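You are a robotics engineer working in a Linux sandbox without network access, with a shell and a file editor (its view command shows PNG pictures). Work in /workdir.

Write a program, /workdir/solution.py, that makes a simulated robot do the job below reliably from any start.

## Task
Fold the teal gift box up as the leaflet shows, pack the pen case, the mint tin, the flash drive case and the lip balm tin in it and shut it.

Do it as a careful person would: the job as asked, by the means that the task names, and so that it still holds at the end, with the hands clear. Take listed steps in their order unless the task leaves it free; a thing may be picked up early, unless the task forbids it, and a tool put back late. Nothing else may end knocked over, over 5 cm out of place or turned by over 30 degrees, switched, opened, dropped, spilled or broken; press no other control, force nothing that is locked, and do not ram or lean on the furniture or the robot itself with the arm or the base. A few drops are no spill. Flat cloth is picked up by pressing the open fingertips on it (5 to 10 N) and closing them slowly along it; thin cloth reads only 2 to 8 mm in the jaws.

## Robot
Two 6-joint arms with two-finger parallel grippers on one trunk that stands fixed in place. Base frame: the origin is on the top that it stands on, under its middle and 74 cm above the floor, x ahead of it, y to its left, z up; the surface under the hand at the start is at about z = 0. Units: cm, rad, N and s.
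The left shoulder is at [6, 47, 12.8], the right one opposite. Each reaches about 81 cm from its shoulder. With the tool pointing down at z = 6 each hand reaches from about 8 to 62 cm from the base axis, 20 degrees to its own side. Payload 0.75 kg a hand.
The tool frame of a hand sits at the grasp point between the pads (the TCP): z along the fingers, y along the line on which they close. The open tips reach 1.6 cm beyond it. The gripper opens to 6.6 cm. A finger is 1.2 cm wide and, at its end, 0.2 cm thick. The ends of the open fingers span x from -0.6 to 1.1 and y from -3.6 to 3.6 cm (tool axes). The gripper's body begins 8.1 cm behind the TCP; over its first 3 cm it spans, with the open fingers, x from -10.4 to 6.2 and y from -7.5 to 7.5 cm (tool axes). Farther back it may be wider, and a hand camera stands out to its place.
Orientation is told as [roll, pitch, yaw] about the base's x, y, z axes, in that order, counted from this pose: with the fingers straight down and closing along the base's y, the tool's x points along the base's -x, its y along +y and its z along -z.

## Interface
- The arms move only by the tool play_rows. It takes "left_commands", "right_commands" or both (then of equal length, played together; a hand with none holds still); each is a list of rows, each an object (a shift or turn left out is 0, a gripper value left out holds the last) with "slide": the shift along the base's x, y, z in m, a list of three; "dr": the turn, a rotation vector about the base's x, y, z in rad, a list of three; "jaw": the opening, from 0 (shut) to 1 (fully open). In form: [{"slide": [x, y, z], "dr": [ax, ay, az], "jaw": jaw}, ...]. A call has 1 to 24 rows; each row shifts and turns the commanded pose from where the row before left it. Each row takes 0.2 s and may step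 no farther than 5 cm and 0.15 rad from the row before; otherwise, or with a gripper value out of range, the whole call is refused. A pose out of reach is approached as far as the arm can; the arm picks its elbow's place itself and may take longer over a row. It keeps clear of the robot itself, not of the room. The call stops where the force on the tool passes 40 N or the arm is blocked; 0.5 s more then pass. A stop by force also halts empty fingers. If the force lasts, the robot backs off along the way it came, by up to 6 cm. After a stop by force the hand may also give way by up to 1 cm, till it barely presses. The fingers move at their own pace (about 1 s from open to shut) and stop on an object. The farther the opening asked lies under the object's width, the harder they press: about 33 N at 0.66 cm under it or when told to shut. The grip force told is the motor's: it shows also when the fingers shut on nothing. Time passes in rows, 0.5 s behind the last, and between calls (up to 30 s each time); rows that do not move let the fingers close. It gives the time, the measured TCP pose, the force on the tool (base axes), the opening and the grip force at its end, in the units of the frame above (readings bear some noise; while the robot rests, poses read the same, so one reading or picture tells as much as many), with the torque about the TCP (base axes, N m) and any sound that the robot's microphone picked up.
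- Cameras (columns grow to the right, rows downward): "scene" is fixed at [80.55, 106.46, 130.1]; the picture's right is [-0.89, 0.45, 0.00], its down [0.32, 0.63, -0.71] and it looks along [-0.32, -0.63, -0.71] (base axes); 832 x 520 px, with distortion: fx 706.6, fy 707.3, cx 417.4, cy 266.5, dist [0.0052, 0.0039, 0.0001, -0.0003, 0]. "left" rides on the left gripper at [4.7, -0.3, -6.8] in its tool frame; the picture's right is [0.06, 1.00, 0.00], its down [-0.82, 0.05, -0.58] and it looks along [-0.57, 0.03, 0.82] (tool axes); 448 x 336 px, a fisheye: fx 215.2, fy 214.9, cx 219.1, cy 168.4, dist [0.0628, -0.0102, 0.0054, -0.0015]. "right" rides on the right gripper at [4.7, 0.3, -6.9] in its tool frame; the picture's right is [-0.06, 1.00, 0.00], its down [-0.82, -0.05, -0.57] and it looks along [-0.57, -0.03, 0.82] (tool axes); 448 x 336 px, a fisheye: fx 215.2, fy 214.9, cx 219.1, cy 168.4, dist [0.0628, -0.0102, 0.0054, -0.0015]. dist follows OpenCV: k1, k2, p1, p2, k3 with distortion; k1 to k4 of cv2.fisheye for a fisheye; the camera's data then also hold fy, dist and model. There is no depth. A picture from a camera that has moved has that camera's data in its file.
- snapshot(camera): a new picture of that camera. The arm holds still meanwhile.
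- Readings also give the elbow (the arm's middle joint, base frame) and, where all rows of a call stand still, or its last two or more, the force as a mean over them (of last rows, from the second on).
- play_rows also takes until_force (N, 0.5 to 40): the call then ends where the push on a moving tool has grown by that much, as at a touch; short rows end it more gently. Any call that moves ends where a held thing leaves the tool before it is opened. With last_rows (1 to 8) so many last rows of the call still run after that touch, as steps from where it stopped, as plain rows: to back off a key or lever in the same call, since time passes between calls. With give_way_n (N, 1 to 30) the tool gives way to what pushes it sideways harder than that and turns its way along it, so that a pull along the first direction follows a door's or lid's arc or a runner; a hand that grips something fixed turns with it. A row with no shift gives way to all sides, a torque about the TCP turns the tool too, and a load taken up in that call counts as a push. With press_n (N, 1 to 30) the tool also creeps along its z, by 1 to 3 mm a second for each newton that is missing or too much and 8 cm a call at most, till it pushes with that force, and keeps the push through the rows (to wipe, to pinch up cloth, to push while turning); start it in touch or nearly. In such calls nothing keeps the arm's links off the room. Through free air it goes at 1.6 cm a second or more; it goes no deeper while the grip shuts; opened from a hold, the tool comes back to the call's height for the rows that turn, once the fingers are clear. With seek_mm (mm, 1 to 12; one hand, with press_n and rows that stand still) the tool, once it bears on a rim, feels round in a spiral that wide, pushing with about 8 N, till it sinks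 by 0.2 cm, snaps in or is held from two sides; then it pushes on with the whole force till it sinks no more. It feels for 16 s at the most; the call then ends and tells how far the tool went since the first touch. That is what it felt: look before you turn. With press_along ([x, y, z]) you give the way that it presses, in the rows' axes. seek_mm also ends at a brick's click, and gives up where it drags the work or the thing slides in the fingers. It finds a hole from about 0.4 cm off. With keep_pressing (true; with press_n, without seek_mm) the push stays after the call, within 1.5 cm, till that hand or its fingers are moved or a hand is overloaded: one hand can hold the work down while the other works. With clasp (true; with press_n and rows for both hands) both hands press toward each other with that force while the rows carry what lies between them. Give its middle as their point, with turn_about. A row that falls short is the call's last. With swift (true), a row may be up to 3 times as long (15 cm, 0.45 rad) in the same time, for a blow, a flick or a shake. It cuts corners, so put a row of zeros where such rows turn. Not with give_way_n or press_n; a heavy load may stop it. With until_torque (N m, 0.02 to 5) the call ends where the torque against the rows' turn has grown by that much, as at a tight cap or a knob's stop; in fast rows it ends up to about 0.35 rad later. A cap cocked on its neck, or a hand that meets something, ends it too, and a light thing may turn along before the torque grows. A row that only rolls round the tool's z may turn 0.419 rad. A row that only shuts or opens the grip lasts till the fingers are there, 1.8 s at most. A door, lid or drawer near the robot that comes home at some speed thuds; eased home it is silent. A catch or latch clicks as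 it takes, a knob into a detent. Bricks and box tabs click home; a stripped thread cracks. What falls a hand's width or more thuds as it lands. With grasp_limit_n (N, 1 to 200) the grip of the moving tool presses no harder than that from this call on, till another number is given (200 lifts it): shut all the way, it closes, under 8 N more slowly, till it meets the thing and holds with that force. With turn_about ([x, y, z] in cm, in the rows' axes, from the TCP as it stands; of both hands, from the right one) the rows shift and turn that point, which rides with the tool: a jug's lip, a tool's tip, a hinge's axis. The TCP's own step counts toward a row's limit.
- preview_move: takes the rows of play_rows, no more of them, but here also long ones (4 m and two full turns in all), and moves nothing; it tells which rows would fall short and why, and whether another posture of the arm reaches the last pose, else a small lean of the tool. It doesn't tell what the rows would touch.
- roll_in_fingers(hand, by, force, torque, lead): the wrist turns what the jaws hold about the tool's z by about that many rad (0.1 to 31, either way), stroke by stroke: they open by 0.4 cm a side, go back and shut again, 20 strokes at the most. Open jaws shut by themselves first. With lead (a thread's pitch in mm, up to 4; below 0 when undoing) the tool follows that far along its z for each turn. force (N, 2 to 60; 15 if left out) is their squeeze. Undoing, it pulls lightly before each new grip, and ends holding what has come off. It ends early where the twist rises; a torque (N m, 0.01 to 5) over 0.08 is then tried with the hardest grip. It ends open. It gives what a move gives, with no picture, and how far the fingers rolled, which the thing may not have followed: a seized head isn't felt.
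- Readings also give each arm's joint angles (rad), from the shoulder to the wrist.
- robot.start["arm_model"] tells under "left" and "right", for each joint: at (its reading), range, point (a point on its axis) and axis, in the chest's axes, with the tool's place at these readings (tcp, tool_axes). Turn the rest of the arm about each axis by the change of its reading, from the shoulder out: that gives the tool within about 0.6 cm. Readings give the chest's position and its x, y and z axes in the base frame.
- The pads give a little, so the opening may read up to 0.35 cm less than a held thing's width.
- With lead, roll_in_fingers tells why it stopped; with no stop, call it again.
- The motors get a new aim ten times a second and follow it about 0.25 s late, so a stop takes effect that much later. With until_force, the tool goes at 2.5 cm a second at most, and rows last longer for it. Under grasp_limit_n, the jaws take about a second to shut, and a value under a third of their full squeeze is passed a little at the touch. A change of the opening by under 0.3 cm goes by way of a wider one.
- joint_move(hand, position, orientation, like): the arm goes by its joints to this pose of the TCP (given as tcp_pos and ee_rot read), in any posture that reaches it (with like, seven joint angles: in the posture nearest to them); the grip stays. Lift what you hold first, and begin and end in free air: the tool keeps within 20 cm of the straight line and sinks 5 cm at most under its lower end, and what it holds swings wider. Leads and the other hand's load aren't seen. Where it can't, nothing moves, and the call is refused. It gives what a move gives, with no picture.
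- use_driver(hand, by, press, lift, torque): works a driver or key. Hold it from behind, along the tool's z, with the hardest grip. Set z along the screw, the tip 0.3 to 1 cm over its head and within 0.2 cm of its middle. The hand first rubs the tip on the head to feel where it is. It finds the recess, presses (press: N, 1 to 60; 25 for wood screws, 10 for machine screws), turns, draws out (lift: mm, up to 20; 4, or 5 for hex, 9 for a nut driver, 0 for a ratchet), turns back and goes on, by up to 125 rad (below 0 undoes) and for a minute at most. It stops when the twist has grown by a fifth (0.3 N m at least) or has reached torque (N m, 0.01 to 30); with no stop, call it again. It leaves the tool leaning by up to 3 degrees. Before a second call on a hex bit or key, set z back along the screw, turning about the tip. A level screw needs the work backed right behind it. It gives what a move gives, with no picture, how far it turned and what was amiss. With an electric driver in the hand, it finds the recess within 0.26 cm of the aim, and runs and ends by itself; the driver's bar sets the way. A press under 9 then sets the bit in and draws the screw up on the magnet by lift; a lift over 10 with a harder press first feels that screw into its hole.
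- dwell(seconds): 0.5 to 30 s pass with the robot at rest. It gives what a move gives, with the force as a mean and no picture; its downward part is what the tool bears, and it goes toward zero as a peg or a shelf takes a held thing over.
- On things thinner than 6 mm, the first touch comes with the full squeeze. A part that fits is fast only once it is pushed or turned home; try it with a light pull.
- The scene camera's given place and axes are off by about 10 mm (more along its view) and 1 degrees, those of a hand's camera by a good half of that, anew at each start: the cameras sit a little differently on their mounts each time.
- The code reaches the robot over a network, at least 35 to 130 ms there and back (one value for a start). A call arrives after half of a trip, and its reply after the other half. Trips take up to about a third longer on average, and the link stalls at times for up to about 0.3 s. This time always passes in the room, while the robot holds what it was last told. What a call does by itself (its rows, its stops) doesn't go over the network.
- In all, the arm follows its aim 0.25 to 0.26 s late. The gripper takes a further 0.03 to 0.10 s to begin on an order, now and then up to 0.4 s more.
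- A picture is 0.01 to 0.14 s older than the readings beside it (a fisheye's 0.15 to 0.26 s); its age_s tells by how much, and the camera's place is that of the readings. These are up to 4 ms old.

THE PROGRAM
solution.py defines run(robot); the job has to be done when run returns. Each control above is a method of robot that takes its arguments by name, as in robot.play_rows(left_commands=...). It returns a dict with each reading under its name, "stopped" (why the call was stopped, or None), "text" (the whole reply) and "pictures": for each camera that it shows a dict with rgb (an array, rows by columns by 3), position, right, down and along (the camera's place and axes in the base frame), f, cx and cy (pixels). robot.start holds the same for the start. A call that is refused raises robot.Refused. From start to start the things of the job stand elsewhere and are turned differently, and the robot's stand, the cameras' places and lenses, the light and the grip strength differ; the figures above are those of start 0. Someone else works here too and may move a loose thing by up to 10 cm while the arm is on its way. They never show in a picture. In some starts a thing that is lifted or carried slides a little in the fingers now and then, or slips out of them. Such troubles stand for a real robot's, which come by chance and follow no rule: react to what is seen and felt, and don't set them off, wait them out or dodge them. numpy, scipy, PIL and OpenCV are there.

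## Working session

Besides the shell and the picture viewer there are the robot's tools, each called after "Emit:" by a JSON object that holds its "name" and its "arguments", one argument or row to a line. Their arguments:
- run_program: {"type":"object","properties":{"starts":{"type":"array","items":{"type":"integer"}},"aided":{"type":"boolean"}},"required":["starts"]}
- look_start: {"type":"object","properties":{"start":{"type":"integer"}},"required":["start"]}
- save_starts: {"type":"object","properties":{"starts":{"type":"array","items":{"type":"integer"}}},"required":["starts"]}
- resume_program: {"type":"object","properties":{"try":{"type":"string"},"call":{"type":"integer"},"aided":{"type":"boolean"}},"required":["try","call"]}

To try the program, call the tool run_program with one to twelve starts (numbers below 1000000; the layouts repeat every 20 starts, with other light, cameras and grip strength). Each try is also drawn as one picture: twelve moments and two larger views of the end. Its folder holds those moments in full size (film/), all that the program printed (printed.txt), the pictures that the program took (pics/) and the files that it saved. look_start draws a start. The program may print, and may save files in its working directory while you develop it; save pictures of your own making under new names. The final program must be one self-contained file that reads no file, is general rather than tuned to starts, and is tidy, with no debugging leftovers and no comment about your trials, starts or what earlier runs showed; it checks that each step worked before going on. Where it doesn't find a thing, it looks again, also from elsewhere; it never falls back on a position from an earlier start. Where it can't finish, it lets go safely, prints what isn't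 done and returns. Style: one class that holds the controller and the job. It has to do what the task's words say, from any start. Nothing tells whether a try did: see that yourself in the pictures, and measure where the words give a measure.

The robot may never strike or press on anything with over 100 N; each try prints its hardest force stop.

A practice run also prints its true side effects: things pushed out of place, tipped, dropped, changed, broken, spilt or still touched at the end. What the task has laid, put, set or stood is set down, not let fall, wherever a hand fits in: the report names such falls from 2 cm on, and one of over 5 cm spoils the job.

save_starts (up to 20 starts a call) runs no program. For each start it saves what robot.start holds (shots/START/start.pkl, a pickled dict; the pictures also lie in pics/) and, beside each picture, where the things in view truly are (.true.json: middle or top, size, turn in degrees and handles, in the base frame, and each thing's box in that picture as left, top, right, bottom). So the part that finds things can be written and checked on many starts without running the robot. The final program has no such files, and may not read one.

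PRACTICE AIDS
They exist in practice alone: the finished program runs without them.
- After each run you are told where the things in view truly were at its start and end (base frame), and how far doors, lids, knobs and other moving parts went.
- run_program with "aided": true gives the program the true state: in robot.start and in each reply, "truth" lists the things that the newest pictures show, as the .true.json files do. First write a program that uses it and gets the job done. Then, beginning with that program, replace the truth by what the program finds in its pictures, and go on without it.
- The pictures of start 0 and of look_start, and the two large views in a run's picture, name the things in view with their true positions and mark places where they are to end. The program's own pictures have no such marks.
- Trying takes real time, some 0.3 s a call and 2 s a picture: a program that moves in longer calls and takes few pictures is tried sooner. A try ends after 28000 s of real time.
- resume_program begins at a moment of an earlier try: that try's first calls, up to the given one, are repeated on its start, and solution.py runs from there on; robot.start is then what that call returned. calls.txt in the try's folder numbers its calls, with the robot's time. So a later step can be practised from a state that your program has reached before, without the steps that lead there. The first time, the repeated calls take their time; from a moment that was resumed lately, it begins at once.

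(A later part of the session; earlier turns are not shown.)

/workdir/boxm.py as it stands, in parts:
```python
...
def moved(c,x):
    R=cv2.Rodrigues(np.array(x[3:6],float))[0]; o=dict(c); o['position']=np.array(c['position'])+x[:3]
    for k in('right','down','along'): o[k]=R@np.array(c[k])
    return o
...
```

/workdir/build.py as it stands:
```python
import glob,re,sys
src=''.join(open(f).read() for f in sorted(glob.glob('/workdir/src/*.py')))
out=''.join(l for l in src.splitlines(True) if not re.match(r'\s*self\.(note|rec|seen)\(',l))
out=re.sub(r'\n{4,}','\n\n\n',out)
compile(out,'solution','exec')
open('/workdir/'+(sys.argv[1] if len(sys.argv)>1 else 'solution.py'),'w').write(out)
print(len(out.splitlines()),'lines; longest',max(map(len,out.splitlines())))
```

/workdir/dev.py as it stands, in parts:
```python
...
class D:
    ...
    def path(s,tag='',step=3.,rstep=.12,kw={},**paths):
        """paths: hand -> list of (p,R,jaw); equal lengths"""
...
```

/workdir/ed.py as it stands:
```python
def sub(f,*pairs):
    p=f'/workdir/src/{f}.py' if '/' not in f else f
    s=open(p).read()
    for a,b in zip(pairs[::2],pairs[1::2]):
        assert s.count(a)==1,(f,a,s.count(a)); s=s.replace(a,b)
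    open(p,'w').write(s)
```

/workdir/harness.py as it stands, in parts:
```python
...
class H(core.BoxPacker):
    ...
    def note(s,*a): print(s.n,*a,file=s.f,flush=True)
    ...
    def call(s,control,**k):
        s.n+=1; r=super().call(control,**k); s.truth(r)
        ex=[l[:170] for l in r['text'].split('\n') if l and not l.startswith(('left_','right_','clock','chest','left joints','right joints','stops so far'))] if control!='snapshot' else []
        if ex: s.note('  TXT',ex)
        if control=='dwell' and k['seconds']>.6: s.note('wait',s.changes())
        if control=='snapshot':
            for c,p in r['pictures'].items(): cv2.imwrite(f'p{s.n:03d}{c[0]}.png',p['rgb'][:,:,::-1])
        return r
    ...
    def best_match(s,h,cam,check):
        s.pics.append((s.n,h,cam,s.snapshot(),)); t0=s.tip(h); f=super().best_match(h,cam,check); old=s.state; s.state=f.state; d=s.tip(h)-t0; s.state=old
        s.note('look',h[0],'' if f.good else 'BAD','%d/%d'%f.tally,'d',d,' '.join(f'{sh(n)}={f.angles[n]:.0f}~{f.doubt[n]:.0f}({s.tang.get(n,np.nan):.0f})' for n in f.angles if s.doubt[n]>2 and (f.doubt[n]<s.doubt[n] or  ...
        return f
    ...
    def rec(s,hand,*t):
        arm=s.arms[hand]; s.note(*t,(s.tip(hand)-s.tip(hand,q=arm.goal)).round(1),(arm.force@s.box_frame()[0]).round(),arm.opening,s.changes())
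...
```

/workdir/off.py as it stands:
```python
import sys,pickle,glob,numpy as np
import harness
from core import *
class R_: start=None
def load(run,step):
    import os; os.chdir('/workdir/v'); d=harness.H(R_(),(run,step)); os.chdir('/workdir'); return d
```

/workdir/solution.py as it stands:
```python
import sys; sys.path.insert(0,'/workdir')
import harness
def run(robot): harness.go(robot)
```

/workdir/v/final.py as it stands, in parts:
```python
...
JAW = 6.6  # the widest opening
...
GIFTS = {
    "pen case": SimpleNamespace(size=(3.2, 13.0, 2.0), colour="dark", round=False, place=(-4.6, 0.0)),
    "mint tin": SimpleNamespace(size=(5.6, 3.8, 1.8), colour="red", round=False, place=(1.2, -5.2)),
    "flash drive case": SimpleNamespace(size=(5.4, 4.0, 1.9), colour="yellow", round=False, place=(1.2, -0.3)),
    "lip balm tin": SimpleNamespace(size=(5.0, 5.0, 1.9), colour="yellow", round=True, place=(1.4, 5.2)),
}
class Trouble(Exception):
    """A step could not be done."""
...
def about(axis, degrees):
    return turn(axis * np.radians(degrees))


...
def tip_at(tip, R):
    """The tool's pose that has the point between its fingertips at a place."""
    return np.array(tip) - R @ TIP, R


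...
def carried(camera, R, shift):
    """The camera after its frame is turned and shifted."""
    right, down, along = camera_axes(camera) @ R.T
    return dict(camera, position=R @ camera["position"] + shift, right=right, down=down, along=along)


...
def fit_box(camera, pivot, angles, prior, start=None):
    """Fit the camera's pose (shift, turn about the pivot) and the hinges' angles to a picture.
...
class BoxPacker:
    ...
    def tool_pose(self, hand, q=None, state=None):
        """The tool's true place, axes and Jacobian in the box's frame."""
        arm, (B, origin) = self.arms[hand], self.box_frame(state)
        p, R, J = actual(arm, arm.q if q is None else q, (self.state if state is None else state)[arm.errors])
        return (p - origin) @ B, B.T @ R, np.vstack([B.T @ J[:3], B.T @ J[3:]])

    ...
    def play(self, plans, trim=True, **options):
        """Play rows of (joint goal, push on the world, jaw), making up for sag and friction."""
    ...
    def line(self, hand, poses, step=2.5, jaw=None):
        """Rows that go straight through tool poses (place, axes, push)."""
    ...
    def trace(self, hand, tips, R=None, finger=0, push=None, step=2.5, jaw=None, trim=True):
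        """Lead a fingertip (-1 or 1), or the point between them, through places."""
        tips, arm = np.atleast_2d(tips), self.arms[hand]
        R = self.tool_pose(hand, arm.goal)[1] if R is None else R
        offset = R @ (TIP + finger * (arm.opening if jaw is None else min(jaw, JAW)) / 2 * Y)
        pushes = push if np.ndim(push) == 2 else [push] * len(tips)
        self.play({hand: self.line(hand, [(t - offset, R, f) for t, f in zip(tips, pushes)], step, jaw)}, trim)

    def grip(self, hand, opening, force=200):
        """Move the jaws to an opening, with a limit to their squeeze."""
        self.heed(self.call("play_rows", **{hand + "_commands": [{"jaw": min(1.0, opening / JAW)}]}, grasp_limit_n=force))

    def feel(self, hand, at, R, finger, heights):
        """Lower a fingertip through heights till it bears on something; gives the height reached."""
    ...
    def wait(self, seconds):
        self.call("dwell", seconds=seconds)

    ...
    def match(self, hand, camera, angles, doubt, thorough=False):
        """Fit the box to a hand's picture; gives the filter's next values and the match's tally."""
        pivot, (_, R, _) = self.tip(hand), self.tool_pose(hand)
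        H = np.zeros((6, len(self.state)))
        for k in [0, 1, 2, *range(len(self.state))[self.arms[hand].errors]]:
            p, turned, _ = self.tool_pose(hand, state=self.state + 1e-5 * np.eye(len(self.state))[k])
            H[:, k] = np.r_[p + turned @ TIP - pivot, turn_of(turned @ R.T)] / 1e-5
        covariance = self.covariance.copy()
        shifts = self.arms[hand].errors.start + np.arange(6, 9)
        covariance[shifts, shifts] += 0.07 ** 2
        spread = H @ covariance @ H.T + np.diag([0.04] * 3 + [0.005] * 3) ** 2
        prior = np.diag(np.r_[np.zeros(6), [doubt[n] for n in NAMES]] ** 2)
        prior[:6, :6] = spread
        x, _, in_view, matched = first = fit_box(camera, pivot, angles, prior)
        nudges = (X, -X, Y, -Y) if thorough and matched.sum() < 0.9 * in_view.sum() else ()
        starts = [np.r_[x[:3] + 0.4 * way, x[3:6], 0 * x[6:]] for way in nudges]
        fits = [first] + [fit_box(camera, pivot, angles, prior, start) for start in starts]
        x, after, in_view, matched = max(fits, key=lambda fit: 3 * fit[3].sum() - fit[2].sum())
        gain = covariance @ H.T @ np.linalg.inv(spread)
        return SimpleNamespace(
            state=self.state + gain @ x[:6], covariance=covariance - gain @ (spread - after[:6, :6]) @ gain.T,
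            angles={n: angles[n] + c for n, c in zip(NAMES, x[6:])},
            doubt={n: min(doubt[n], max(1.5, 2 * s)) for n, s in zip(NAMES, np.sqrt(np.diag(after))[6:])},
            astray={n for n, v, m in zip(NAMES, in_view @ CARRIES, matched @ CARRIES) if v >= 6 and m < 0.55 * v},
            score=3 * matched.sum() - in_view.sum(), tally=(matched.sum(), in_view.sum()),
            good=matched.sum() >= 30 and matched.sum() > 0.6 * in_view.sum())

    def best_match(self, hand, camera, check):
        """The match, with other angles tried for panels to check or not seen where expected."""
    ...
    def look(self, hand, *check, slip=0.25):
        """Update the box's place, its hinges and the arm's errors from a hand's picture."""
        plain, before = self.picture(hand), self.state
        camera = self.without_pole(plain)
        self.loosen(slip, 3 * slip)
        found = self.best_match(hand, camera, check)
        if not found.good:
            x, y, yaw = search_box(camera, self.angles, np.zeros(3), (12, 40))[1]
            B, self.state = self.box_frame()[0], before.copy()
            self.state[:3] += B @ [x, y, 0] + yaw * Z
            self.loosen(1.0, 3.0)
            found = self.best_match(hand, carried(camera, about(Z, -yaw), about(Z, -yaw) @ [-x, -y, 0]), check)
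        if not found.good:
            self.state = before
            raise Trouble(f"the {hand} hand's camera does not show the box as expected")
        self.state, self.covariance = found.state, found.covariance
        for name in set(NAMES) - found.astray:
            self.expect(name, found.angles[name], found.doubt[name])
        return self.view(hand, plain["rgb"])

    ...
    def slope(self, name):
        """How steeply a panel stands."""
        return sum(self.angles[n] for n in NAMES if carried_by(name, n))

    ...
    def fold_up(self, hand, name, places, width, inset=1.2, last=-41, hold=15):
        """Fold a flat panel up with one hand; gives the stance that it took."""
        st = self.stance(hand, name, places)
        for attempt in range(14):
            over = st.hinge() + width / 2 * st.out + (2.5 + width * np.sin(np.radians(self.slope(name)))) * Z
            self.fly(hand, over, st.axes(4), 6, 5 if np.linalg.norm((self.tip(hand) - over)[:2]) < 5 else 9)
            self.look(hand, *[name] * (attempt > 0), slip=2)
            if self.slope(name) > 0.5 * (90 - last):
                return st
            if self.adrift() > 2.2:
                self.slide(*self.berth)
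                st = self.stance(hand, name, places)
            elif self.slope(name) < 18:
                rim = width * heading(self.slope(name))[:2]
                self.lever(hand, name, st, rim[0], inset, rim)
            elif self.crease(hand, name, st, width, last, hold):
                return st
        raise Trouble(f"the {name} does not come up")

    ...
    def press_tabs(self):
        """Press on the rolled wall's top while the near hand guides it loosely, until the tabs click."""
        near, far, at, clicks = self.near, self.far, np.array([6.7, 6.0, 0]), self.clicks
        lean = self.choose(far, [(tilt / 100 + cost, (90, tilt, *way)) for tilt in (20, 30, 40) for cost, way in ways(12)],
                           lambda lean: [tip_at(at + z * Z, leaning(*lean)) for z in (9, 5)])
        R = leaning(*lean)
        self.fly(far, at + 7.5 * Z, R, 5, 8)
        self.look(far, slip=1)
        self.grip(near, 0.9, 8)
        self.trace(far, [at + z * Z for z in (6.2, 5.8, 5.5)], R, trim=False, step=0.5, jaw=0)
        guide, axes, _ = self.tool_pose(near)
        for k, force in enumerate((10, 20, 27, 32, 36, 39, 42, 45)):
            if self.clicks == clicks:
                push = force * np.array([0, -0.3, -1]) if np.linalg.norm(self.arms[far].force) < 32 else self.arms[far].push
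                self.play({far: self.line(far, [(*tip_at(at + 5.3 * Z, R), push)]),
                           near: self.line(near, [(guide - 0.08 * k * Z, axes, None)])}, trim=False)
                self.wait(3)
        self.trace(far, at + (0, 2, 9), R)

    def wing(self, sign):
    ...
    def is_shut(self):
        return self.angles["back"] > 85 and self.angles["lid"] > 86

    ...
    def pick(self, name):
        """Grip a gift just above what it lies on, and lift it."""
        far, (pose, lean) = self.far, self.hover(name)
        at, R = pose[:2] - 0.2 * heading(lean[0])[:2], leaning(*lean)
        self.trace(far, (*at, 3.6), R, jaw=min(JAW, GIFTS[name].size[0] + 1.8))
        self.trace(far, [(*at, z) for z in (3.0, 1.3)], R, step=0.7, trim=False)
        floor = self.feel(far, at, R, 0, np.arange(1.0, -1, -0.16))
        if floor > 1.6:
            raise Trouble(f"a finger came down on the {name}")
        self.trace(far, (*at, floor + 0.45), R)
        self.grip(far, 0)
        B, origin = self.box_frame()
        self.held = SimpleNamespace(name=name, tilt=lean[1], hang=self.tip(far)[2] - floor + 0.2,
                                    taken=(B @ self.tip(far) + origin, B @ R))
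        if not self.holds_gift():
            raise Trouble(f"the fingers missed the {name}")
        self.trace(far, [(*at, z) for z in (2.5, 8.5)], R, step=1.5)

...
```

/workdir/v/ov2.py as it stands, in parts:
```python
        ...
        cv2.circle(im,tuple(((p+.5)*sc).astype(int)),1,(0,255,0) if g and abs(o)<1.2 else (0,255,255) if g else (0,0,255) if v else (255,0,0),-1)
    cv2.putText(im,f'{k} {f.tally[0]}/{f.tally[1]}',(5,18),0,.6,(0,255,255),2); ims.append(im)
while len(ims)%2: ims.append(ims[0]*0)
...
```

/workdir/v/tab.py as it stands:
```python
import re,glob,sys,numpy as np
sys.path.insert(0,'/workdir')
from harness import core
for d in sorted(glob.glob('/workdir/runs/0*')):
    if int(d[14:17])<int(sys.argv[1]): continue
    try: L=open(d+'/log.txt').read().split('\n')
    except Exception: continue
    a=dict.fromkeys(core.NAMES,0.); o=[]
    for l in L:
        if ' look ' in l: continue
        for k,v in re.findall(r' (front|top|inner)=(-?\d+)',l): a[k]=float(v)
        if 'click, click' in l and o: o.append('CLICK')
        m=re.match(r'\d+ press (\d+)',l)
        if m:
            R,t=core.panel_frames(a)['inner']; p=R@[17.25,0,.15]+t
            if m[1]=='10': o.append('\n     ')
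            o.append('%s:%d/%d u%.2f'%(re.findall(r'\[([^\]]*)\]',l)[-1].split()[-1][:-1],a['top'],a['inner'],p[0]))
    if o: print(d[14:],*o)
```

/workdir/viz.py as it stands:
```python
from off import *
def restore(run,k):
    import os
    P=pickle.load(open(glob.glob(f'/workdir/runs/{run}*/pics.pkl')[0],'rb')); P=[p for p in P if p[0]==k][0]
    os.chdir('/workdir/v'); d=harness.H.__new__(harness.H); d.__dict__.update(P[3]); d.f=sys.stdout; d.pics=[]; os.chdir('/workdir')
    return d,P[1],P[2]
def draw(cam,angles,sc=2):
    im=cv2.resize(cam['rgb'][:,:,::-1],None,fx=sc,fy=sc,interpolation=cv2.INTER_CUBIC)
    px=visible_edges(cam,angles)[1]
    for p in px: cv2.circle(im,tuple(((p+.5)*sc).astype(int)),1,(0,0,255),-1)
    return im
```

View /workdir/v/m.png

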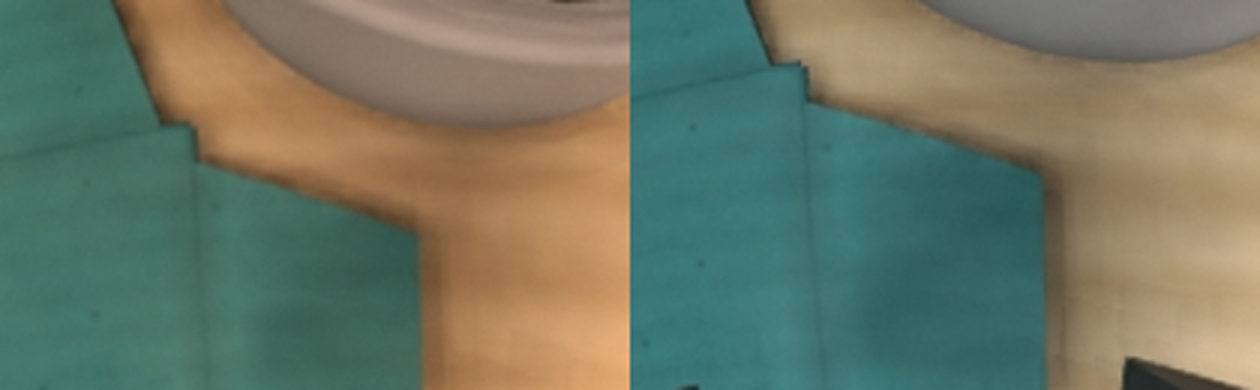

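```bash
cd /workdir; cat > v/t1.py <<'E'
import sys; sys.path.insert(0,'/workdir')
from viz import *
for run,k in(('077_start36',480),('077_start36',502),('077_start28',402)):
    d,h,cam=restore(run,k); print(run,d.arms[h].mount[1],np.round(d.arms[h].mount[0]['position'],2),cam['f'],cam['cx'],cam['cy'],{n:(round(d.angles[n]),round(d.doubt[n],1)) for n in NAMES if d.doubt[n]>.2})
    for s,r in((.3,.005),(.3,.02),(1,.06)):
        prior=np.diag(np.r_[[1,1,s],[r,r,.05],[d.doubt[n] for n in NAMES]]**2)
        x,c,iv,m=fit_box(cam,d.tip(h),d.angles,prior); print(x[:3],np.degrees(x[3:6]),m.sum(),iv.sum(),{n:(int(a),int(b)) for n,a,b in zip(NAMES,m,iv) if b})
E
python3 v/t1.py; grep -E "look|touch" runs/077_start36/log.txt | awk '$1>400 && $1<482' | cut -c1-100
```

```text
077_start36 0.9444444444444444 [ 5.13  0.11 -6.68] 215.2 219.1 168.4 {'front': (90, 0.3), 'top': (79, 0.3), 'inner': (100, 0.3), 'side+': (90, 1), 'front ear+': (90, 0.3), 'back ear+': (92, 1.5), 'side-': (91, 1), 'front ear-': (90, 0.3), 'back ear-': (87, 1.5), 'wing-': (96, 8)}
[-0.25 -0.13  0.16] [-0.06  0.05  1.07] 69 135 {'base': (3, 22), 'back': (10, 12), 'lid': (3, 6), 'flap': (22, 22), 'side+': (3, 18), 'back ear+': (2, 5), 'wing+': (18, 36), 'back ear-': (8, 14)}
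[ 0.07 -0.17  0.14] [-0.53  2.03  1.05] 81 135 {'base': (5, 19), 'back': (9, 12), 'lid': (2, 6), 'flap': (19, 24), 'side+': (5, 20), 'back ear+': (2, 4), 'wing+': (35, 36), 'back ear-': (4, 14)}
[ 0.14 -0.23  0.29] [0.35 3.31 1.29] 84 132 {'base': (9, 18), 'back': (9, 12), 'lid': (2, 6), 'flap': (19, 24), 'side+': (7, 16), 'back ear+': (1, 5), 'wing+': (35, 36), 'back ear-': (2, 15)}
077_start36 0.9444444444444444 [ 5.13  0.11 -6.68] 215.2 219.1 168.4 {'front': (90, 0.3), 'top': (79, 0.3), 'inner': (100, 0.3), 'side+': (88, 1), 'front ear+': (90, 0.3), 'back ear+': (92, 1.5), 'wing+': (0, 10), 'side-': (91, 1), 'front ear-': (90, 0.3), 'back ear-': (87, 1.5), 'wing-': (96, 8)}
[ 0.03 -0.08  0.12] [-0.11  0.07  0.22] 61 122 {'base': (0, 21), 'back': (9, 12), 'lid': (4, 6), 'flap': (19, 19), 'side+': (0, 9), 'back ear+': (4, 5), 'wing+': (14, 34), 'back ear-': (11, 16)}
[ 0.26 -0.07 -0.02] [-1.    0.94 -0.17] 74 128 {'base': (0, 19), 'back': (7, 12), 'lid': (2, 6), 'flap': (19, 19), 'side+': (0, 18), 'back ear+': (3, 5), 'wing+': (32, 33), 'back ear-': (11, 16)}
[ 0.27 -0.05 -0.15] [-1.63  1.3   0.08] 70 125 {'base': (1, 18), 'back': (9, 12), 'lid': (1, 6), 'flap': (19, 19), 'side+': (1, 18), 'back ear+': (3, 4), 'wing+': (30, 33), 'back ear-': (6, 15)}
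077_start28 1.0 [ 4.27  0.49 -6.53] 215.2 219.1 168.4 {'front': (90, 0.3), 'top': (79, 0.3), 'inner': (100, 0.3), 'side+': (90, 1), 'front ear+': (90, 0.3), 'back ear+': (91, 1.5), 'side-': (90, 1), 'front ear-': (90, 0.3), 'back ear-': (88, 1.5), 'wing-': (98, np.float64(1.7))}
[ 0.02 -0.23 -0.09] [ 0.01 -0.    0.82] 96 135 {'base': (22, 23), 'back': (10, 15), 'lid': (1, 6), 'flap': (0, 2), 'side+': (22, 23), 'back ear+': (1, 4), 'wing+': (35, 36), 'side-': (0, 10), 'back ear-': (5, 16)}
[ 0.01 -0.24 -0.1 ] [ 0.12 -0.07  0.83] 96 133 {'base': (22, 23), 'back': (10, 15), 'lid': (1, 6), 'flap': (0, 2), 'side+': (21, 22), 'back ear+': (1, 4), 'wing+': (35, 36), 'side-': (0, 9), 'back ear-': (6, 16)}
[ 0.09 -0.22 -0.  ] [-0.7   1.14  0.71] 97 134 {'base': (20, 21), 'back': (13, 15), 'lid': (1, 6), 'flap': (3, 5), 'side+': (20, 21), 'back ear+': (1, 4), 'wing+': (35, 36), 'side-': (0, 10), 'back ear-': (4, 16)}
420 look r  253/287 d [ 1.33 -0.39  0.01] w-=25~10(34) ['be+']
422 look l  216/231 d [0.22 0.2  0.09] w-=25~10(34) 
427 look r  104/113 d [-0.12 -0.2   0.07]  
431 look r  47/49 d [-0.11  0.03  0.03]  
439 look r  99/106 d [ 0.11 -0.24 -0.  ]  
445 look r  127/204 d [ 0.2   0.11 -0.11] w-=31~3(34) ['s-']
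455 look r  197/234 d [-0.63 -0.7   0.04] w-=71~2(69) ['be-']
461 touch right -0.04 [-0.4  0.4  8.6]
474 look r  175/217 d [ 0.39 -0.53 -0.04] w-=101~2(98) ['w-']
480 look r BAD 79/134 d [-0.29 -0.13  0.09]  ['w+', 's+']
480 look r BAD 77/134 d [0.1  0.07 0.1 ]  ['w+', 's+']
```

```bash
cd /workdir; python3 - <<'E'
from ed import sub
sub('b_ctl','''            score=3 * matched.sum() - in_view.sum(), tally=(matched.sum(), in_view.sum()),
            good=matched.sum() >= 30 and matched.sum() > 0.6 * in_view.sum())
''','''            score=3 * matched.sum() - in_view.sum(), share=matched.sum() / max(in_view.sum(), 32))
''',
'''        if not found.good:
            x, y, yaw =''','''        if found.share < 0.62:
            x, y, yaw =''',
'''            found = self.best_match(hand, carried(camera, about(Z, -yaw), about(Z, -yaw) @ [-x, -y, 0]), check)
        if not found.good:
''','''            moved = self.best_match(hand, carried(camera, about(Z, -yaw), about(Z, -yaw) @ [-x, -y, 0]), check)
            found = moved if moved.share > found.share + 0.05 else found
        if found.share < 0.5:
''')
sub('/workdir/harness.py',"""'' if f.good else 'BAD','%d/%d'%f.tally,""","""'' if f.share>=.62 else 'BAD','%.2f/%d'%(f.share,f.score),""",
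"""        if ex: s.note('  TXT',ex)""","""        if ex: s.note('  TXT',ex,*([sys._getframe(k).f_code.co_name for k in(3,4,5)]+[a.force for a in s.arms.values()] if 'limit' in r['text'] else []))""")
sub('c_job','''            elif self.slope(name) < 18:
''','''            elif self.slope(name) < (18 if width > 4 else 33):
''')
sub('d_job','''        self.grip(near, 0.9, 8)
        self.trace(far, [at + z * Z for z in (6.2, 5.8, 5.5)], R, trim=False, step=0.5, jaw=0)
        guide, axes, _ = self.tool_pose(near)
        for k, force in enumerate((10, 20, 27, 32, 36, 39, 42, 45)):
            if self.clicks == clicks:
                push = force * np.array([0, -0.3, -1]) if np.linalg.norm(self.arms[far].force) < 32 else self.arms[far].push
                self.play({far: self.line(far, [(*tip_at(at + 5.3 * Z, R), push)]),
                           near: self.line(near, [(guide - 0.08 * k * Z, axes, None)])}, trim=False)
                self.wait(3)
                self.rec(far, 'press', force, self.arms[near].force.round())
''','''        for gap in (0.93, 1.05, 0.85):
            self.grip(near, gap, 12)
            self.trace(far, [at + z * Z for z in (6.2, 5.8, 5.5)], R, trim=False, step=0.5, jaw=0)
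            for force in (10, 20, 28, 33, 38, 42):
                if self.clicks == clicks and np.linalg.norm(self.arms[far].force) < 31:
                    self.trace(far, at + 5.3 * Z, R, push=force * np.array([0, -0.2, -1]), trim=False)
                    self.wait(3)
                    self.rec(far, 'press', force, self.arms[near].opening)
            self.trace(far, at + 6.5 * Z, R, step=0.6)
            if self.clicks > clicks:
                break
            self.grip(near, 0)
''','np.array([6.7, 6.0, 0])','np.array([6.65, 6.0, 0])',
'''        return self.angles["back"] > 85 and self.angles["lid"] > 86''','''        return self.slope("lid") > 173''')
sub('e_pack','''        self.trace(far, (*at, 3.6), R, jaw=min(JAW, GIFTS[name].size[0] + 1.8))
        self.trace(far, [(*at, z) for z in (3.0, 1.3)], R, step=0.7, trim=False)
        floor = self.feel(far, at, R, 0, np.arange(1.0, -1, -0.16))
        if floor > 1.6:
            raise Trouble(f"a finger came down on the {name}")
''','''        width = GIFTS[name].size[0]
        self.trace(far, (*at, 3.8), R, jaw=min(JAW, width + 1.6))
        self.trace(far, [(*at, z) for z in (3.3, 2.9)], R, step=0.7, trim=False)
        floor = self.feel(far, at, R, 0, np.arange(2.6, -1, -0.2))
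        if floor > 1.9:
            raise Trouble(f"a finger came down on the {name}")
        if floor > 1.1:  # a finger is on the tray's rim
            self.trace(far, (*at, floor + 0.3), R, jaw=width + 0.4)
            floor = self.feel(far, at, R, 0, np.arange(floor, -1, -0.2))
''')
E
sed -i 's/{f.tally\[0\]}\/{f.tally\[1\]}/{f.share:.2f}/' v/ov2.py; python3 build.py v/final.py; ./H ""
```

```text
1602 lines; longest 133
def run(robot): harness.go(robot)
```

Emit:
{"name": "run_program", "arguments": {
  "starts": [36,22,25,33],
  "aided": true
}}

```text
start 36: the program ran to its end; ended at 1654 s after 941 calls; force stops 0; side effects: none; picture: runs/078_start36/film.png
truly, at the start (base frame, cm): teal gift box middle [25.0, -17.0, 0.2], turned 90.0 degrees; pen case middle [22.0, 34.1, 1.4], turned -19.0 degrees; teal gift box inside top [24.8, -17.0, 0.3], turned 90.0 degrees; mint tin middle [15.5, 28.3, 1.3], turned -19.0 degrees; flash drive case middle [23.7, 25.6, 1.4], turned -19.0 degrees; lip balm tin middle [17.2, 19.7, 1.4], turned -19.0 degrees; teal gift box right side middle [25.0, -5.0, 0.2], turned to 0.0 degrees (shut 90.0, open 0.0); teal gift box right front ear middle [34.7, -5.0, 0.2], turned to -0.0 degrees (shut 90.0, open 0.0); teal gift box right back ear middle [15.5, -5.0, 0.2], turned to 0.0 degrees (shut 90.0, open 0.0); teal gift box front wall middle [34.5, -17.0, 0.2], turned to -0.0 degrees (shut 90.0, open 0.0); teal gift box wall top middle [37.2, -17.0, 0.2], turned to -0.0 degrees (shut 90.0, open 0.0); teal gift box inner wall middle [39.8, -17.0, 0.2], turned to 0.0 degrees (shut 90.0, open 0.0); teal gift box back wall middle [15.4, -17.0, 0.2], turned to -0.0 degrees (shut 90.0, open 0.0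); gift tray middle [19.5, 26.5, 0.6], turned -19.0 degrees; teal gift box right lid wing middle [6.2, -6.0, 0.2], turned to 0.0 degrees (shut 90.0, open 0.0); teal gift box lid middle [6.4, -17.0, 0.2], turned to 0.0 degrees (shut 90.0, open 0.0)
truly, at the end (base frame, cm): teal gift box inside top [29.7, -14.7, 0.3], turned 86.0 degrees; teal gift box left side middle [29.2, -24.3, 2.5], turned to 91.0 degrees (shut 90.0, open 0.0); teal gift box left lid wing middle [28.7, -23.6, 2.7], turned to 96.3 degrees (shut 90.0, open 0.0); gift tray middle [19.5, 26.5, 0.6], turned -19.0 degrees; teal gift box lid middle [29.2, -14.6, 4.5], turned to 95.3 degrees (shut 90.0, open 0.0); teal gift box wall top middle [36.7, -15.2, 4.9], turned to 76.4 degrees (shut 90.0, open 0.0); teal gift box inner wall middle [36.4, -15.2, 2.7], turned to 102.5 degrees (shut 90.0, open 0.0); teal gift box lid flap middle [35.9, -15.1, 2.3], turned to 84.4 degrees (shut 90.0, open 0.0); teal gift box front wall middle [37.1, -15.2, 2.5], turned to 89.6 degrees (shut 90.0, open 0.0); teal gift box back wall middle [22.7, -14.1, 2.5], turned to 87.5 degrees (shut 90.0, open 0.0); teal gift box right lid wing middle [30.1, -5.8, 2.8], turned to 100.4 degrees (shut 90.0, open 0.0); teal gift box right side middle [30.6, -5.1, 2.5], turned to 89.7 degrees (shut 90.0, open 0.0)
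truly, parts that move: teal gift box right side turns from 90 (shut) to 0 (open) degrees: 0 at the start, 0 to 150.6 on the way, 89.7 at the end; teal gift box right front ear turns from 90 (shut) to 0 (open) degrees: -0 at the start, -36 to 156.9 on the way, 89.6 at the end; teal gift box right back ear turns from 90 (shut) to 0 (open) degrees: 0 at the start, -36.6 to 156.9 on the way, 89.4 at the end; teal gift box front wall turns from 90 (shut) to 0 (open) degrees: -0 at the start, -0.3 to 90.7 on the way, 89.6 at the end; teal gift box wall top turns from 90 (shut) to 0 (open) degrees: -0 at the start, -0.6 to 79.4 on the way, 76.4 at the end; teal gift box inner wall turns from 90 (shut) to 0 (open) degrees: 0 at the start, 0 to 140 on the way, 102.5 at the end; teal gift box back wall turns from 90 (shut) to 0 (open) degrees: -0 at the start, -1.2 to 90.5 on the way, 87.5 at the end; teal gift box right lid wing turns from 90 (shut) to 0 (open) degrees: 0 at the start, 0 to 169.8 on the way, 100.4 at the end
The box is folded, packed and shut.

start 22: the program ran to its end; ended at 1684 s after 935 calls; force stops 1, the hardest at 48 N; side effects: none; picture: runs/078_start22/film.png
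truly, at the start (base frame, cm): teal gift box middle [20.0, -17.0, 0.2], turned 90.0 degrees; pen case middle [20.3, 19.2, 1.4], turned -103.0 degrees; teal gift box inside top [19.8, -17.0, 0.3], turned 90.0 degrees; mint tin middle [13.9, 25.0, 1.3], turned -103.0 degrees; flash drive case middle [12.0, 16.6, 1.4], turned -103.0 degrees; lip balm tin middle [5.5, 22.5, 1.4], turned -103.0 degrees; teal gift box right front ear middle [29.7, -5.0, 0.2], turned to -0.0 degrees (shut 90.0, open 0.0); teal gift box inner wall middle [34.8, -17.0, 0.2], turned to 0.0 degrees (shut 90.0, open 0.0); teal gift box wall top middle [32.2, -17.0, 0.2], turned to -0.0 degrees (shut 90.0, open 0.0); teal gift box front wall middle [29.5, -17.0, 0.2], turned to -0.0 degrees (shut 90.0, open 0.0); teal gift box right side middle [20.0, -5.0, 0.2], turned to 0.0 degrees (shut 90.0, open 0.0); teal gift box left front ear middle [29.7, -29.0, 0.2], turned to -0.0 degrees (shut 90.0, open 0.0); teal gift box back wall middle [10.4, -17.0, 0.2], turned to -0.0 degrees (shut 90.0, open 0.0); teal gift box left side middle [20.0, -29.0, 0.2], turned to 0.0 degrees (shut 90.0, open 0.0); gift tray middle [12.5, 20.9, 0.6], turned -103.0 degrees; teal gift box left back ear middle [10.5, -29.0, 0.2], turned to 0.0 degrees (shut 90.0, open 0.0)
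truly, at the end (base frame, cm): teal gift box middle [30.1, -15.7, 0.2], turned 87.0 degrees; pen case middle [25.1, -15.5, 1.3], turned 86.0 degrees; teal gift box inside top [29.9, -15.7, 0.3], turned 87.0 degrees; mint tin middle [30.7, -21.1, 1.2], turned 178.0 degrees; flash drive case middle [31.0, -16.2, 1.3], turned 179.0 degrees; lip balm tin middle [31.7, -10.8, 1.3], turned -14.0 degrees; teal gift box left lid wing middle [20.5, -24.3, 10.8], turned to 91.3 degrees (shut 90.0, open 0.0); teal gift box left side middle [29.5, -25.3, 2.5], turned to 91.1 degrees (shut 90.0, open 0.0); teal gift box lid flap middle [20.3, -15.1, 18.0], turned to 64.0 degrees (shut 90.0, open 0.0); teal gift box left back ear middle [22.8, -22.2, 2.4], turned to 88.1 degrees (shut 90.0, open 0.0); teal gift box lid middle [19.3, -15.0, 10.4], turned to 35.6 degrees (shut 90.0, open 0.0); teal gift box wall top middle [36.9, -16.1, 4.9], turned to 77.0 degrees (shut 90.0, open 0.0); teal gift box inner wall middle [36.6, -16.1, 2.7], turned to 101.9 degrees (shut 90.0, open 0.0); teal gift box front wall middle [37.3, -16.1, 2.5], turned to 89.6 degrees (shut 90.0, open 0.0); teal gift box back wall middle [21.4, -15.2, 1.9], turned to 49.2 degrees (shut 90.0, open 0.0); gift tray middle [12.5, 20.9, 0.6], turned -103.0 degrees
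truly, parts that move: teal gift box right front ear turns from 90 (shut) to 0 (open) degrees: -0 at the start, -36 to 157.4 on the way, 89.7 at the end; teal gift box inner wall turns from 90 (shut) to 0 (open) degrees: 0 at the start, 0 to 139.2 on the way, 101.9 at the end; teal gift box wall top turns from 90 (shut) to 0 (open) degrees: -0 at the start, -0.5 to 79.5 on the way, 77 at the end; teal gift box front wall turns from 90 (shut) to 0 (open) degrees: -0 at the start, -0.2 to 90.7 on the way, 89.6 at the end; teal gift box right side turns from 90 (shut) to 0 (open) degrees: 0 at the start, 0 to 150.6 on the way, 88.6 at the end; teal gift box left front ear turns from 90 (shut) to 0 (open) degrees: -0 at the start, -53.1 to 156.4 on the way, 89.6 at the end; teal gift box back wall turns from 90 (shut) to 0 (open) degrees: -0 at the start, -1 to 90.5 on the way, 49.2 at the end; teal gift box left side turns from 90 (shut) to 0 (open) degrees: 0 at the start, 0 to 155.3 on the way, 91.1 at the end
Trying to find the blank: the left hand's camera does not show the box as expected.
Trying to find the blank: the left hand's camera does not show the box as expected.
Trying to find the blank: the left hand's camera does not show the box as expected.
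Trying to shut the box: a move ended early (stopped in row 2 (right hand): the force on the tool passed its limit at 48 N (the readings are from after the stop); the commanded pose is now the measured one).
The box is folded, packed and shut.

start 25: the program ran to its end; ended at 104 s after 59 calls; force stops 0; side effects: none; picture: runs/078_start25/film.png
truly, at the start (base frame, cm): teal gift box middle [20.0, -17.0, 0.2], turned 90.0 degrees; pen case middle [24.7, 28.2, 1.4], turned -25.0 degrees; teal gift box inside top [19.8, -17.0, 0.3], turned 90.0 degrees; mint tin middle [17.7, 23.3, 1.3], turned -25.0 degrees; flash drive case middle [25.4, 19.6, 1.4], turned -25.0 degrees; lip balm tin middle [18.3, 14.5, 1.4], turned -25.0 degrees; teal gift box right front ear middle [29.7, -5.0, 0.2], turned to -0.0 degrees (shut 90.0, open 0.0); teal gift box right side middle [20.0, -5.0, 0.2], turned to 0.0 degrees (shut 90.0, open 0.0); teal gift box front wall middle [29.5, -17.0, 0.2], turned to -0.0 degrees (shut 90.0, open 0.0); teal gift box wall top middle [32.2, -17.0, 0.2], turned to -0.0 degrees (shut 90.0, open 0.0); teal gift box inner wall middle [34.8, -17.0, 0.2], turned to 0.0 degrees (shut 90.0, open 0.0); teal gift box right back ear middle [10.5, -5.0, 0.2], turned to 0.0 degrees (shut 90.0, open 0.0); gift tray middle [21.3, 21.0, 0.6], turned -25.0 degrees; teal gift box back wall middle [10.4, -17.0, 0.2], turned to -0.0 degrees (shut 90.0, open 0.0); teal gift box left front ear middle [29.7, -29.0, 0.2], turned to -0.0 degrees (shut 90.0, open 0.0); teal gift box left side middle [20.0, -29.0, 0.2], turned to 0.0 degrees (shut 90.0, open 0.0)
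truly, at the end (base frame, cm): teal gift box middle [20.0, -17.0, 0.2], turned 90.0 degrees; pen case middle [24.7, 28.2, 1.4], turned -25.0 degrees; teal gift box inside top [19.8, -17.0, 0.3], turned 90.0 degrees; mint tin middle [17.7, 23.3, 1.3], turned -25.0 degrees; flash drive case middle [25.4, 19.6, 1.4], turned -25.0 degrees; lip balm tin middle [18.3, 14.5, 1.4], turned -25.0 degrees; teal gift box left front ear middle [29.7, -29.0, 0.2], turned to -0.0 degrees (shut 90.0, open 0.0); teal gift box left side middle [20.0, -29.0, 0.2], turned to 0.0 degrees (shut 90.0, open 0.0); gift tray middle [21.3, 21.0, 0.6], turned -25.0 degrees; teal gift box left back ear middle [10.5, -29.0, 0.2], turned to 0.0 degrees (shut 90.0, open 0.0); teal gift box front wall middle [29.5, -17.0, 0.2], turned to -0.0 degrees (shut 90.0, open 0.0); teal gift box wall top middle [32.2, -17.0, 0.2], turned to -0.0 degrees (shut 90.0, open 0.0); teal gift box inner wall middle [34.8, -17.0, 0.2], turned to 0.0 degrees (shut 90.0, open 0.0); teal gift box back wall middle [10.4, -17.0, 0.2], turned to -0.0 degrees (shut 90.0, open 0.0)
truly, parts that move: teal gift box right front ear turns from 90 (shut) to 0 (open) degrees: -0 at the start, -0 to -0 on the way, -0 at the end; teal gift box right side turns from 90 (shut) to 0 (open) degrees: 0 at the start, 0 to 0 on the way, 0 at the end; teal gift box front wall turns from 90 (shut) to 0 (open) degrees: -0 at the start, -0 to -0 on the way, -0 at the end; teal gift box wall top turns from 90 (shut) to 0 (open) degrees: -0 at the start, -0 to -0 on the way, -0 at the end; teal gift box inner wall turns from 90 (shut) to 0 (open) degrees: 0 at the start, 0 to 0 on the way, 0 at the end; teal gift box right back ear turns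 from 90 (shut) to 0 (open) degrees: 0 at the start, 0 to 0 on the way, 0 at the end; teal gift box back wall turns from 90 (shut) to 0 (open) degrees: -0 at the start, -0 to -0 on the way, -0 at the end; teal gift box left front ear turns from 90 (shut) to 0 (open) degrees: -0 at the start, -0 to -0 on the way, -0 at the end
Trying to find the blank: a move ended early (out of reach).
Trying to find the blank: a move ended early (out of reach).
Trying to find the blank: a move ended early (out of reach).
Trying to find the blank: a move ended early (out of reach).
Not done: find the blank; fold up the sides; turn in the far ears; turn in the near ears; raise the front wall; roll the front wall in; fold the lid's near wing; fold the lid's far wing; fold the lid's flap; raise the back wall; bring the box near the gifts; pack the pen case; pack the mint tin; pack the flash drive case; pack the lip balm tin; shut the box.

start 33: the program ran to its end; ended at 1562 s after 904 calls; force stops 0; side effects: none; picture: runs/078_start33/film.png
truly, at the start (base frame, cm): teal gift box middle [25.0, -12.0, 0.2], turned 90.0 degrees; pen case middle [35.9, 22.8, 1.4], turned -118.0 degrees; teal gift box inside top [24.8, -12.0, 0.3], turned 90.0 degrees; mint tin middle [31.3, 30.2, 1.3], turned -118.0 degrees; flash drive case middle [27.3, 22.6, 1.4], turned -118.0 degrees; lip balm tin middle [22.5, 30.0, 1.4], turned -118.0 degrees; teal gift box right side middle [25.0, 0.0, 0.2], turned to 0.0 degrees (shut 90.0, open 0.0); teal gift box right front ear middle [34.7, 0.0, 0.2], turned to -0.0 degrees (shut 90.0, open 0.0); teal gift box right back ear middle [15.5, 0.0, 0.2], turned to 0.0 degrees (shut 90.0, open 0.0); teal gift box front wall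 middle [34.5, -12.0, 0.2], turned to -0.0 degrees (shut 90.0, open 0.0); teal gift box wall top middle [37.2, -12.0, 0.2], turned to -0.0 degrees (shut 90.0, open 0.0); teal gift box inner wall middle [39.8, -12.0, 0.2], turned to 0.0 degrees (shut 90.0, open 0.0); teal gift box back wall middle [15.4, -12.0, 0.2], turned to -0.0 degrees (shut 90.0, open 0.0); gift tray middle [28.9, 26.6, 0.6], turned -118.0 degrees; teal gift box right lid wing middle [6.2, -1.0, 0.2], turned to 0.0 degrees (shut 90.0, open 0.0); teal gift box left side middle [25.0, -24.0, 0.2], turned to 0.0 degrees (shut 90.0, open 0.0)
truly, at the end (base frame, cm): teal gift box middle [30.7, -14.2, 0.2], turned 86.0 degrees; pen case middle [25.6, -14.7, 1.3], turned -94.0 degrees; teal gift box inside top [30.5, -14.2, 0.3], turned 86.0 degrees; mint tin middle [31.4, -19.6, 1.2], turned -3.0 degrees; flash drive case middle [31.7, -14.8, 1.3], turned -2.0 degrees; lip balm tin middle [32.5, -9.1, 1.3], turned -30.0 degrees; teal gift box left lid wing middle [22.3, -22.6, 10.5], turned to 98.0 degrees (shut 90.0, open 0.0); teal gift box left side middle [30.0, -23.8, 2.5], turned to 90.5 degrees (shut 90.0, open 0.0); gift tray middle [28.9, 26.6, 0.6], turned -118.0 degrees; teal gift box lid flap middle [23.5, -13.7, 17.7], turned to 62.8 degrees (shut 90.0, open 0.0); teal gift box left back ear middle [23.3, -20.7, 2.5], turned to 88.1 degrees (shut 90.0, open 0.0); teal gift box lid middle [21.1, -13.6, 10.4], turned to 45.5 degrees (shut 90.0, open 0.0); teal gift box wall top middle [37.5, -14.7, 4.9], turned to 83.1 degrees (shut 90.0, open 0.0); teal gift box inner wall middle [37.2, -14.7, 2.6], turned to 95.9 degrees (shut 90.0, open 0.0); teal gift box front wall middle [37.9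, -14.7, 2.5], turned to 89.4 degrees (shut 90.0, open 0.0); teal gift box back wall middle [22.0, -13.6, 2.0], turned to 49.7 degrees (shut 90.0, open 0.0)
truly, parts that move: teal gift box right side turns from 90 (shut) to 0 (open) degrees: 0 at the start, 0 to 148.6 on the way, 88.8 at the end; teal gift box right front ear turns from 90 (shut) to 0 (open) degrees: -0 at the start, -28.5 to 155.2 on the way, 89.6 at the end; teal gift box right back ear turns from 90 (shut) to 0 (open) degrees: 0 at the start, -29 to 155.9 on the way, 88.4 at the end; teal gift box front wall turns from 90 (shut) to 0 (open) degrees: -0 at the start, -0.2 to 90.7 on the way, 89.4 at the end; teal gift box wall top turns from 90 (shut) to 0 (open) degrees: -0 at the start, -0.6 to 83.7 on the way, 83.1 at the end; teal gift box inner wall turns from 90 (shut) to 0 (open) degrees: 0 at the start, 0 to 135 on the way, 95.9 at the end; teal gift box back wall turns from 90 (shut) to 0 (open) degrees: -0 at the start, -0.6 to 90.5 on the way, 49.7 at the end; teal gift box right lid wing turns from 90 (shut) to 0 (open) degrees: 0 at the start, 0 to 161.6 on the way, 95.3 at the end
Trying to pack the pen case: the pen case does not lie in its place.
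The box is folded, packed and shut.
```

```bash
cd /workdir; W=260 ./Q 4; python3 v/tab.py 78
```

```text
## runs/078_start22: find_blank@0/0 sides@60/97 ears_far@126/257 ears_near@207/414 front@272/548 roll@347/696 wing_near@415/814 wing_far@483/941 flap@566/1090 raise_lid@627/1212 bring@670/1290 pen@688/1321 mint@735/1386 flash@783/1460 lip@830/1531 shut@873/1583 end@934/1683 
9 look l BAD 0.40/37 d [-4.47  0.83 -0.11]  ['be+', 'w+', 's+', 'lid', 'base', 's-', 'back']
9 look l BAD 0.41/45 d [-1.58  0.21 -0.25]  ['be+', 'w+', 's+', 'lid', 'base', 's-', 'back']
9 TROUBLE the left hand's camera does not show the box as expected
11   TXT ['right hand out of reach, approached as far as the arm can: row 4 (row 4: joint 6 at its end (1 is at the shoulder); short by 1.4 cm and 0.0 rad)']
24 look l BAD 0.40/44 d [-4.55  0.24  0.11]  ['be+', 'w+', 's+', 'lid', 'be-', 'base', 's-', 'back']
24 look l BAD 0.41/46 d [-1.67  0.22 -0.2 ]  ['be+', 'w+', 's+', 'lid', 'base', 's-', 'back']
24 TROUBLE the left hand's camera does not show the box as expected
26   TXT ['right hand out of reach, approached as far as the arm can: row 4 (row 4: joint 6 at its end (1 is at the shoulder); short by 1.3 cm and 0.0 rad)']
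39 look l BAD 0.41/44 d [-4.    0.73 -0.24]  ['be+', 'w+', 's+', 'lid', 'base', 's-', 'back']
39 look l BAD 0.36/16 d [-0.48  0.03 -0.05]  ['front', 'be+', 'w+', 's+', 'lid', 'be-', 'base', 's-', 'back']
39 TROUBLE the left hand's camera does not show the box as expected
41   TXT ['right hand out of reach, approached as far as the arm can: row 4 (row 4: joint 6 at its end (1 is at the shoulder); short by 1.4 cm and 0.0 rad)']
410   TXT ['heard: click, click']
911   TXT ['stopped in row 2 (right hand): the force on the tool passed its limit at 48 N (the readings are from after the stop); the commanded pose is now the measured one'] pinch shut attempt [-0.8  0.6 -0.4] [-6.4 -5.3  5.2]
## runs/078_start25: find_blank@0/0 end@58/103 
7   TXT ["left hand out of reach, approached as far as the arm can: row 7 (row 7: the arm would meet the robot's body; short by 1.1 cm and 0.052 rad)"]
7 TROUBLE a move ended early (out of reach)
9   TXT ["right hand out of reach, approached as far as the arm can: row 9 (row 9: the arm can't take that pose from this posture; short by 0.9 cm and 0.017 rad)"]
20   TXT ["left hand out of reach, approached as far as the arm can: row 7 (row 7: the arm would meet the robot's body; short by 1.1 cm and 0.052 rad)"]
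20 TROUBLE a move ended early (out of reach)
22   TXT ['right hand out of reach, approached as far as the arm can: row 10 (row 10: joint 5, 6 at its end (1 is at the shoulder); short by 1.7 cm and 0.0 rad)']
33   TXT ["left hand out of reach, approached as far as the arm can: row 7 (row 7: the arm would meet the robot's body; short by 1.1 cm and 0.052 rad)"]
33 TROUBLE a move ended early (out of reach)
35   TXT ['right hand out of reach, approached as far as the arm can: row 9 (row 9: joint 5, 6 at its end (1 is at the shoulder); short by 0.4 cm and 0.0 rad)']
46   TXT ["left hand out of reach, approached as far as the arm can: row 7 (row 7: the arm would meet the robot's body; short by 1.1 cm and 0.052 rad)"]
46 TROUBLE a move ended early (out of reach)
48   TXT ['right hand out of reach, approached as far as the arm can: row 10 (row 10: joint 5, 6 at its end (1 is at the shoulder); short by 1.6 cm and 0.0 rad)']
59 final {'fe+': 0, 's+': 0, 'front': 0, 'top': 0, 'inner': 0, 'be+': 0, 'back': 0, 'fe-': 0, 's-': 0, 'be-': 0, 'w-': 0, 'lid': 0, 'w+': 0, 'flap': 0}
## runs/078_start33: find_blank@0/0 sides@15/18 ears_far@69/153 ears_near@150/307 front@215/442 roll@281/574 wing_near@346/685 wing_far@412/808 flap@485/942 raise_lid@545/1063 bring@570/1111 pen@588/1141 mint@708/1283 flash@756/1343 lip@800/1397 shut@843/1446 end@903/1561 
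341   TXT ['heard: click, click']
635 TROUBLE the pen case does not lie in its place
904 final {'s+': 89, 'fe+': 90, 'be+': 88, 'front': 89, 'top': 83, 'inner': 96, 'back': 50, 'w+': 95, 's-': 90, 'fe-': 90, 'be-': 88, 'w-': 98, 'lid': 46, 'flap': 63}
## runs/078_start36: find_blank@0/0 sides@15/19 ears_far@81/175 ears_near@162/329 front@227/462 roll@309/628 wing_near@375/738 wing_far@444/863 flap@577/1095 raise_lid@639/1216 bring@682/1292 pen@700/1323 mint@746/1379 flash@796/1445 lip@839/1493 shut@881/1542 end@940/1654 
371   TXT ['heard: click, click']
468 look r BAD 0.60/106 d [-0.07 -0.16  0.04]  ['w+', 's+']
468 look r BAD 0.60/106 d [0.32 0.02 0.04]  ['w+', 's+']
941 final {'s+': 90, 'fe+': 90, 'be+': 89, 'front': 90, 'top': 76, 'inner': 102, 'back': 88, 'w+': 100, 'lid': 95, 'fe-': 90, 's-': 91, 'be-': 90, 'w-': 96, 'flap': 84}
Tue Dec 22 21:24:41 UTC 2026
078_start22 
      6:55/121 u6.29 14:67/112 u6.47 CLICK 18:80/101 u6.59
078_start33 
      12:59/119 u6.43 17:77/103 u6.52 CLICK 23:81/100 u6.59
078_start36 
      12:58/120 u6.43 CLICK 19:79/101 u6.51
```

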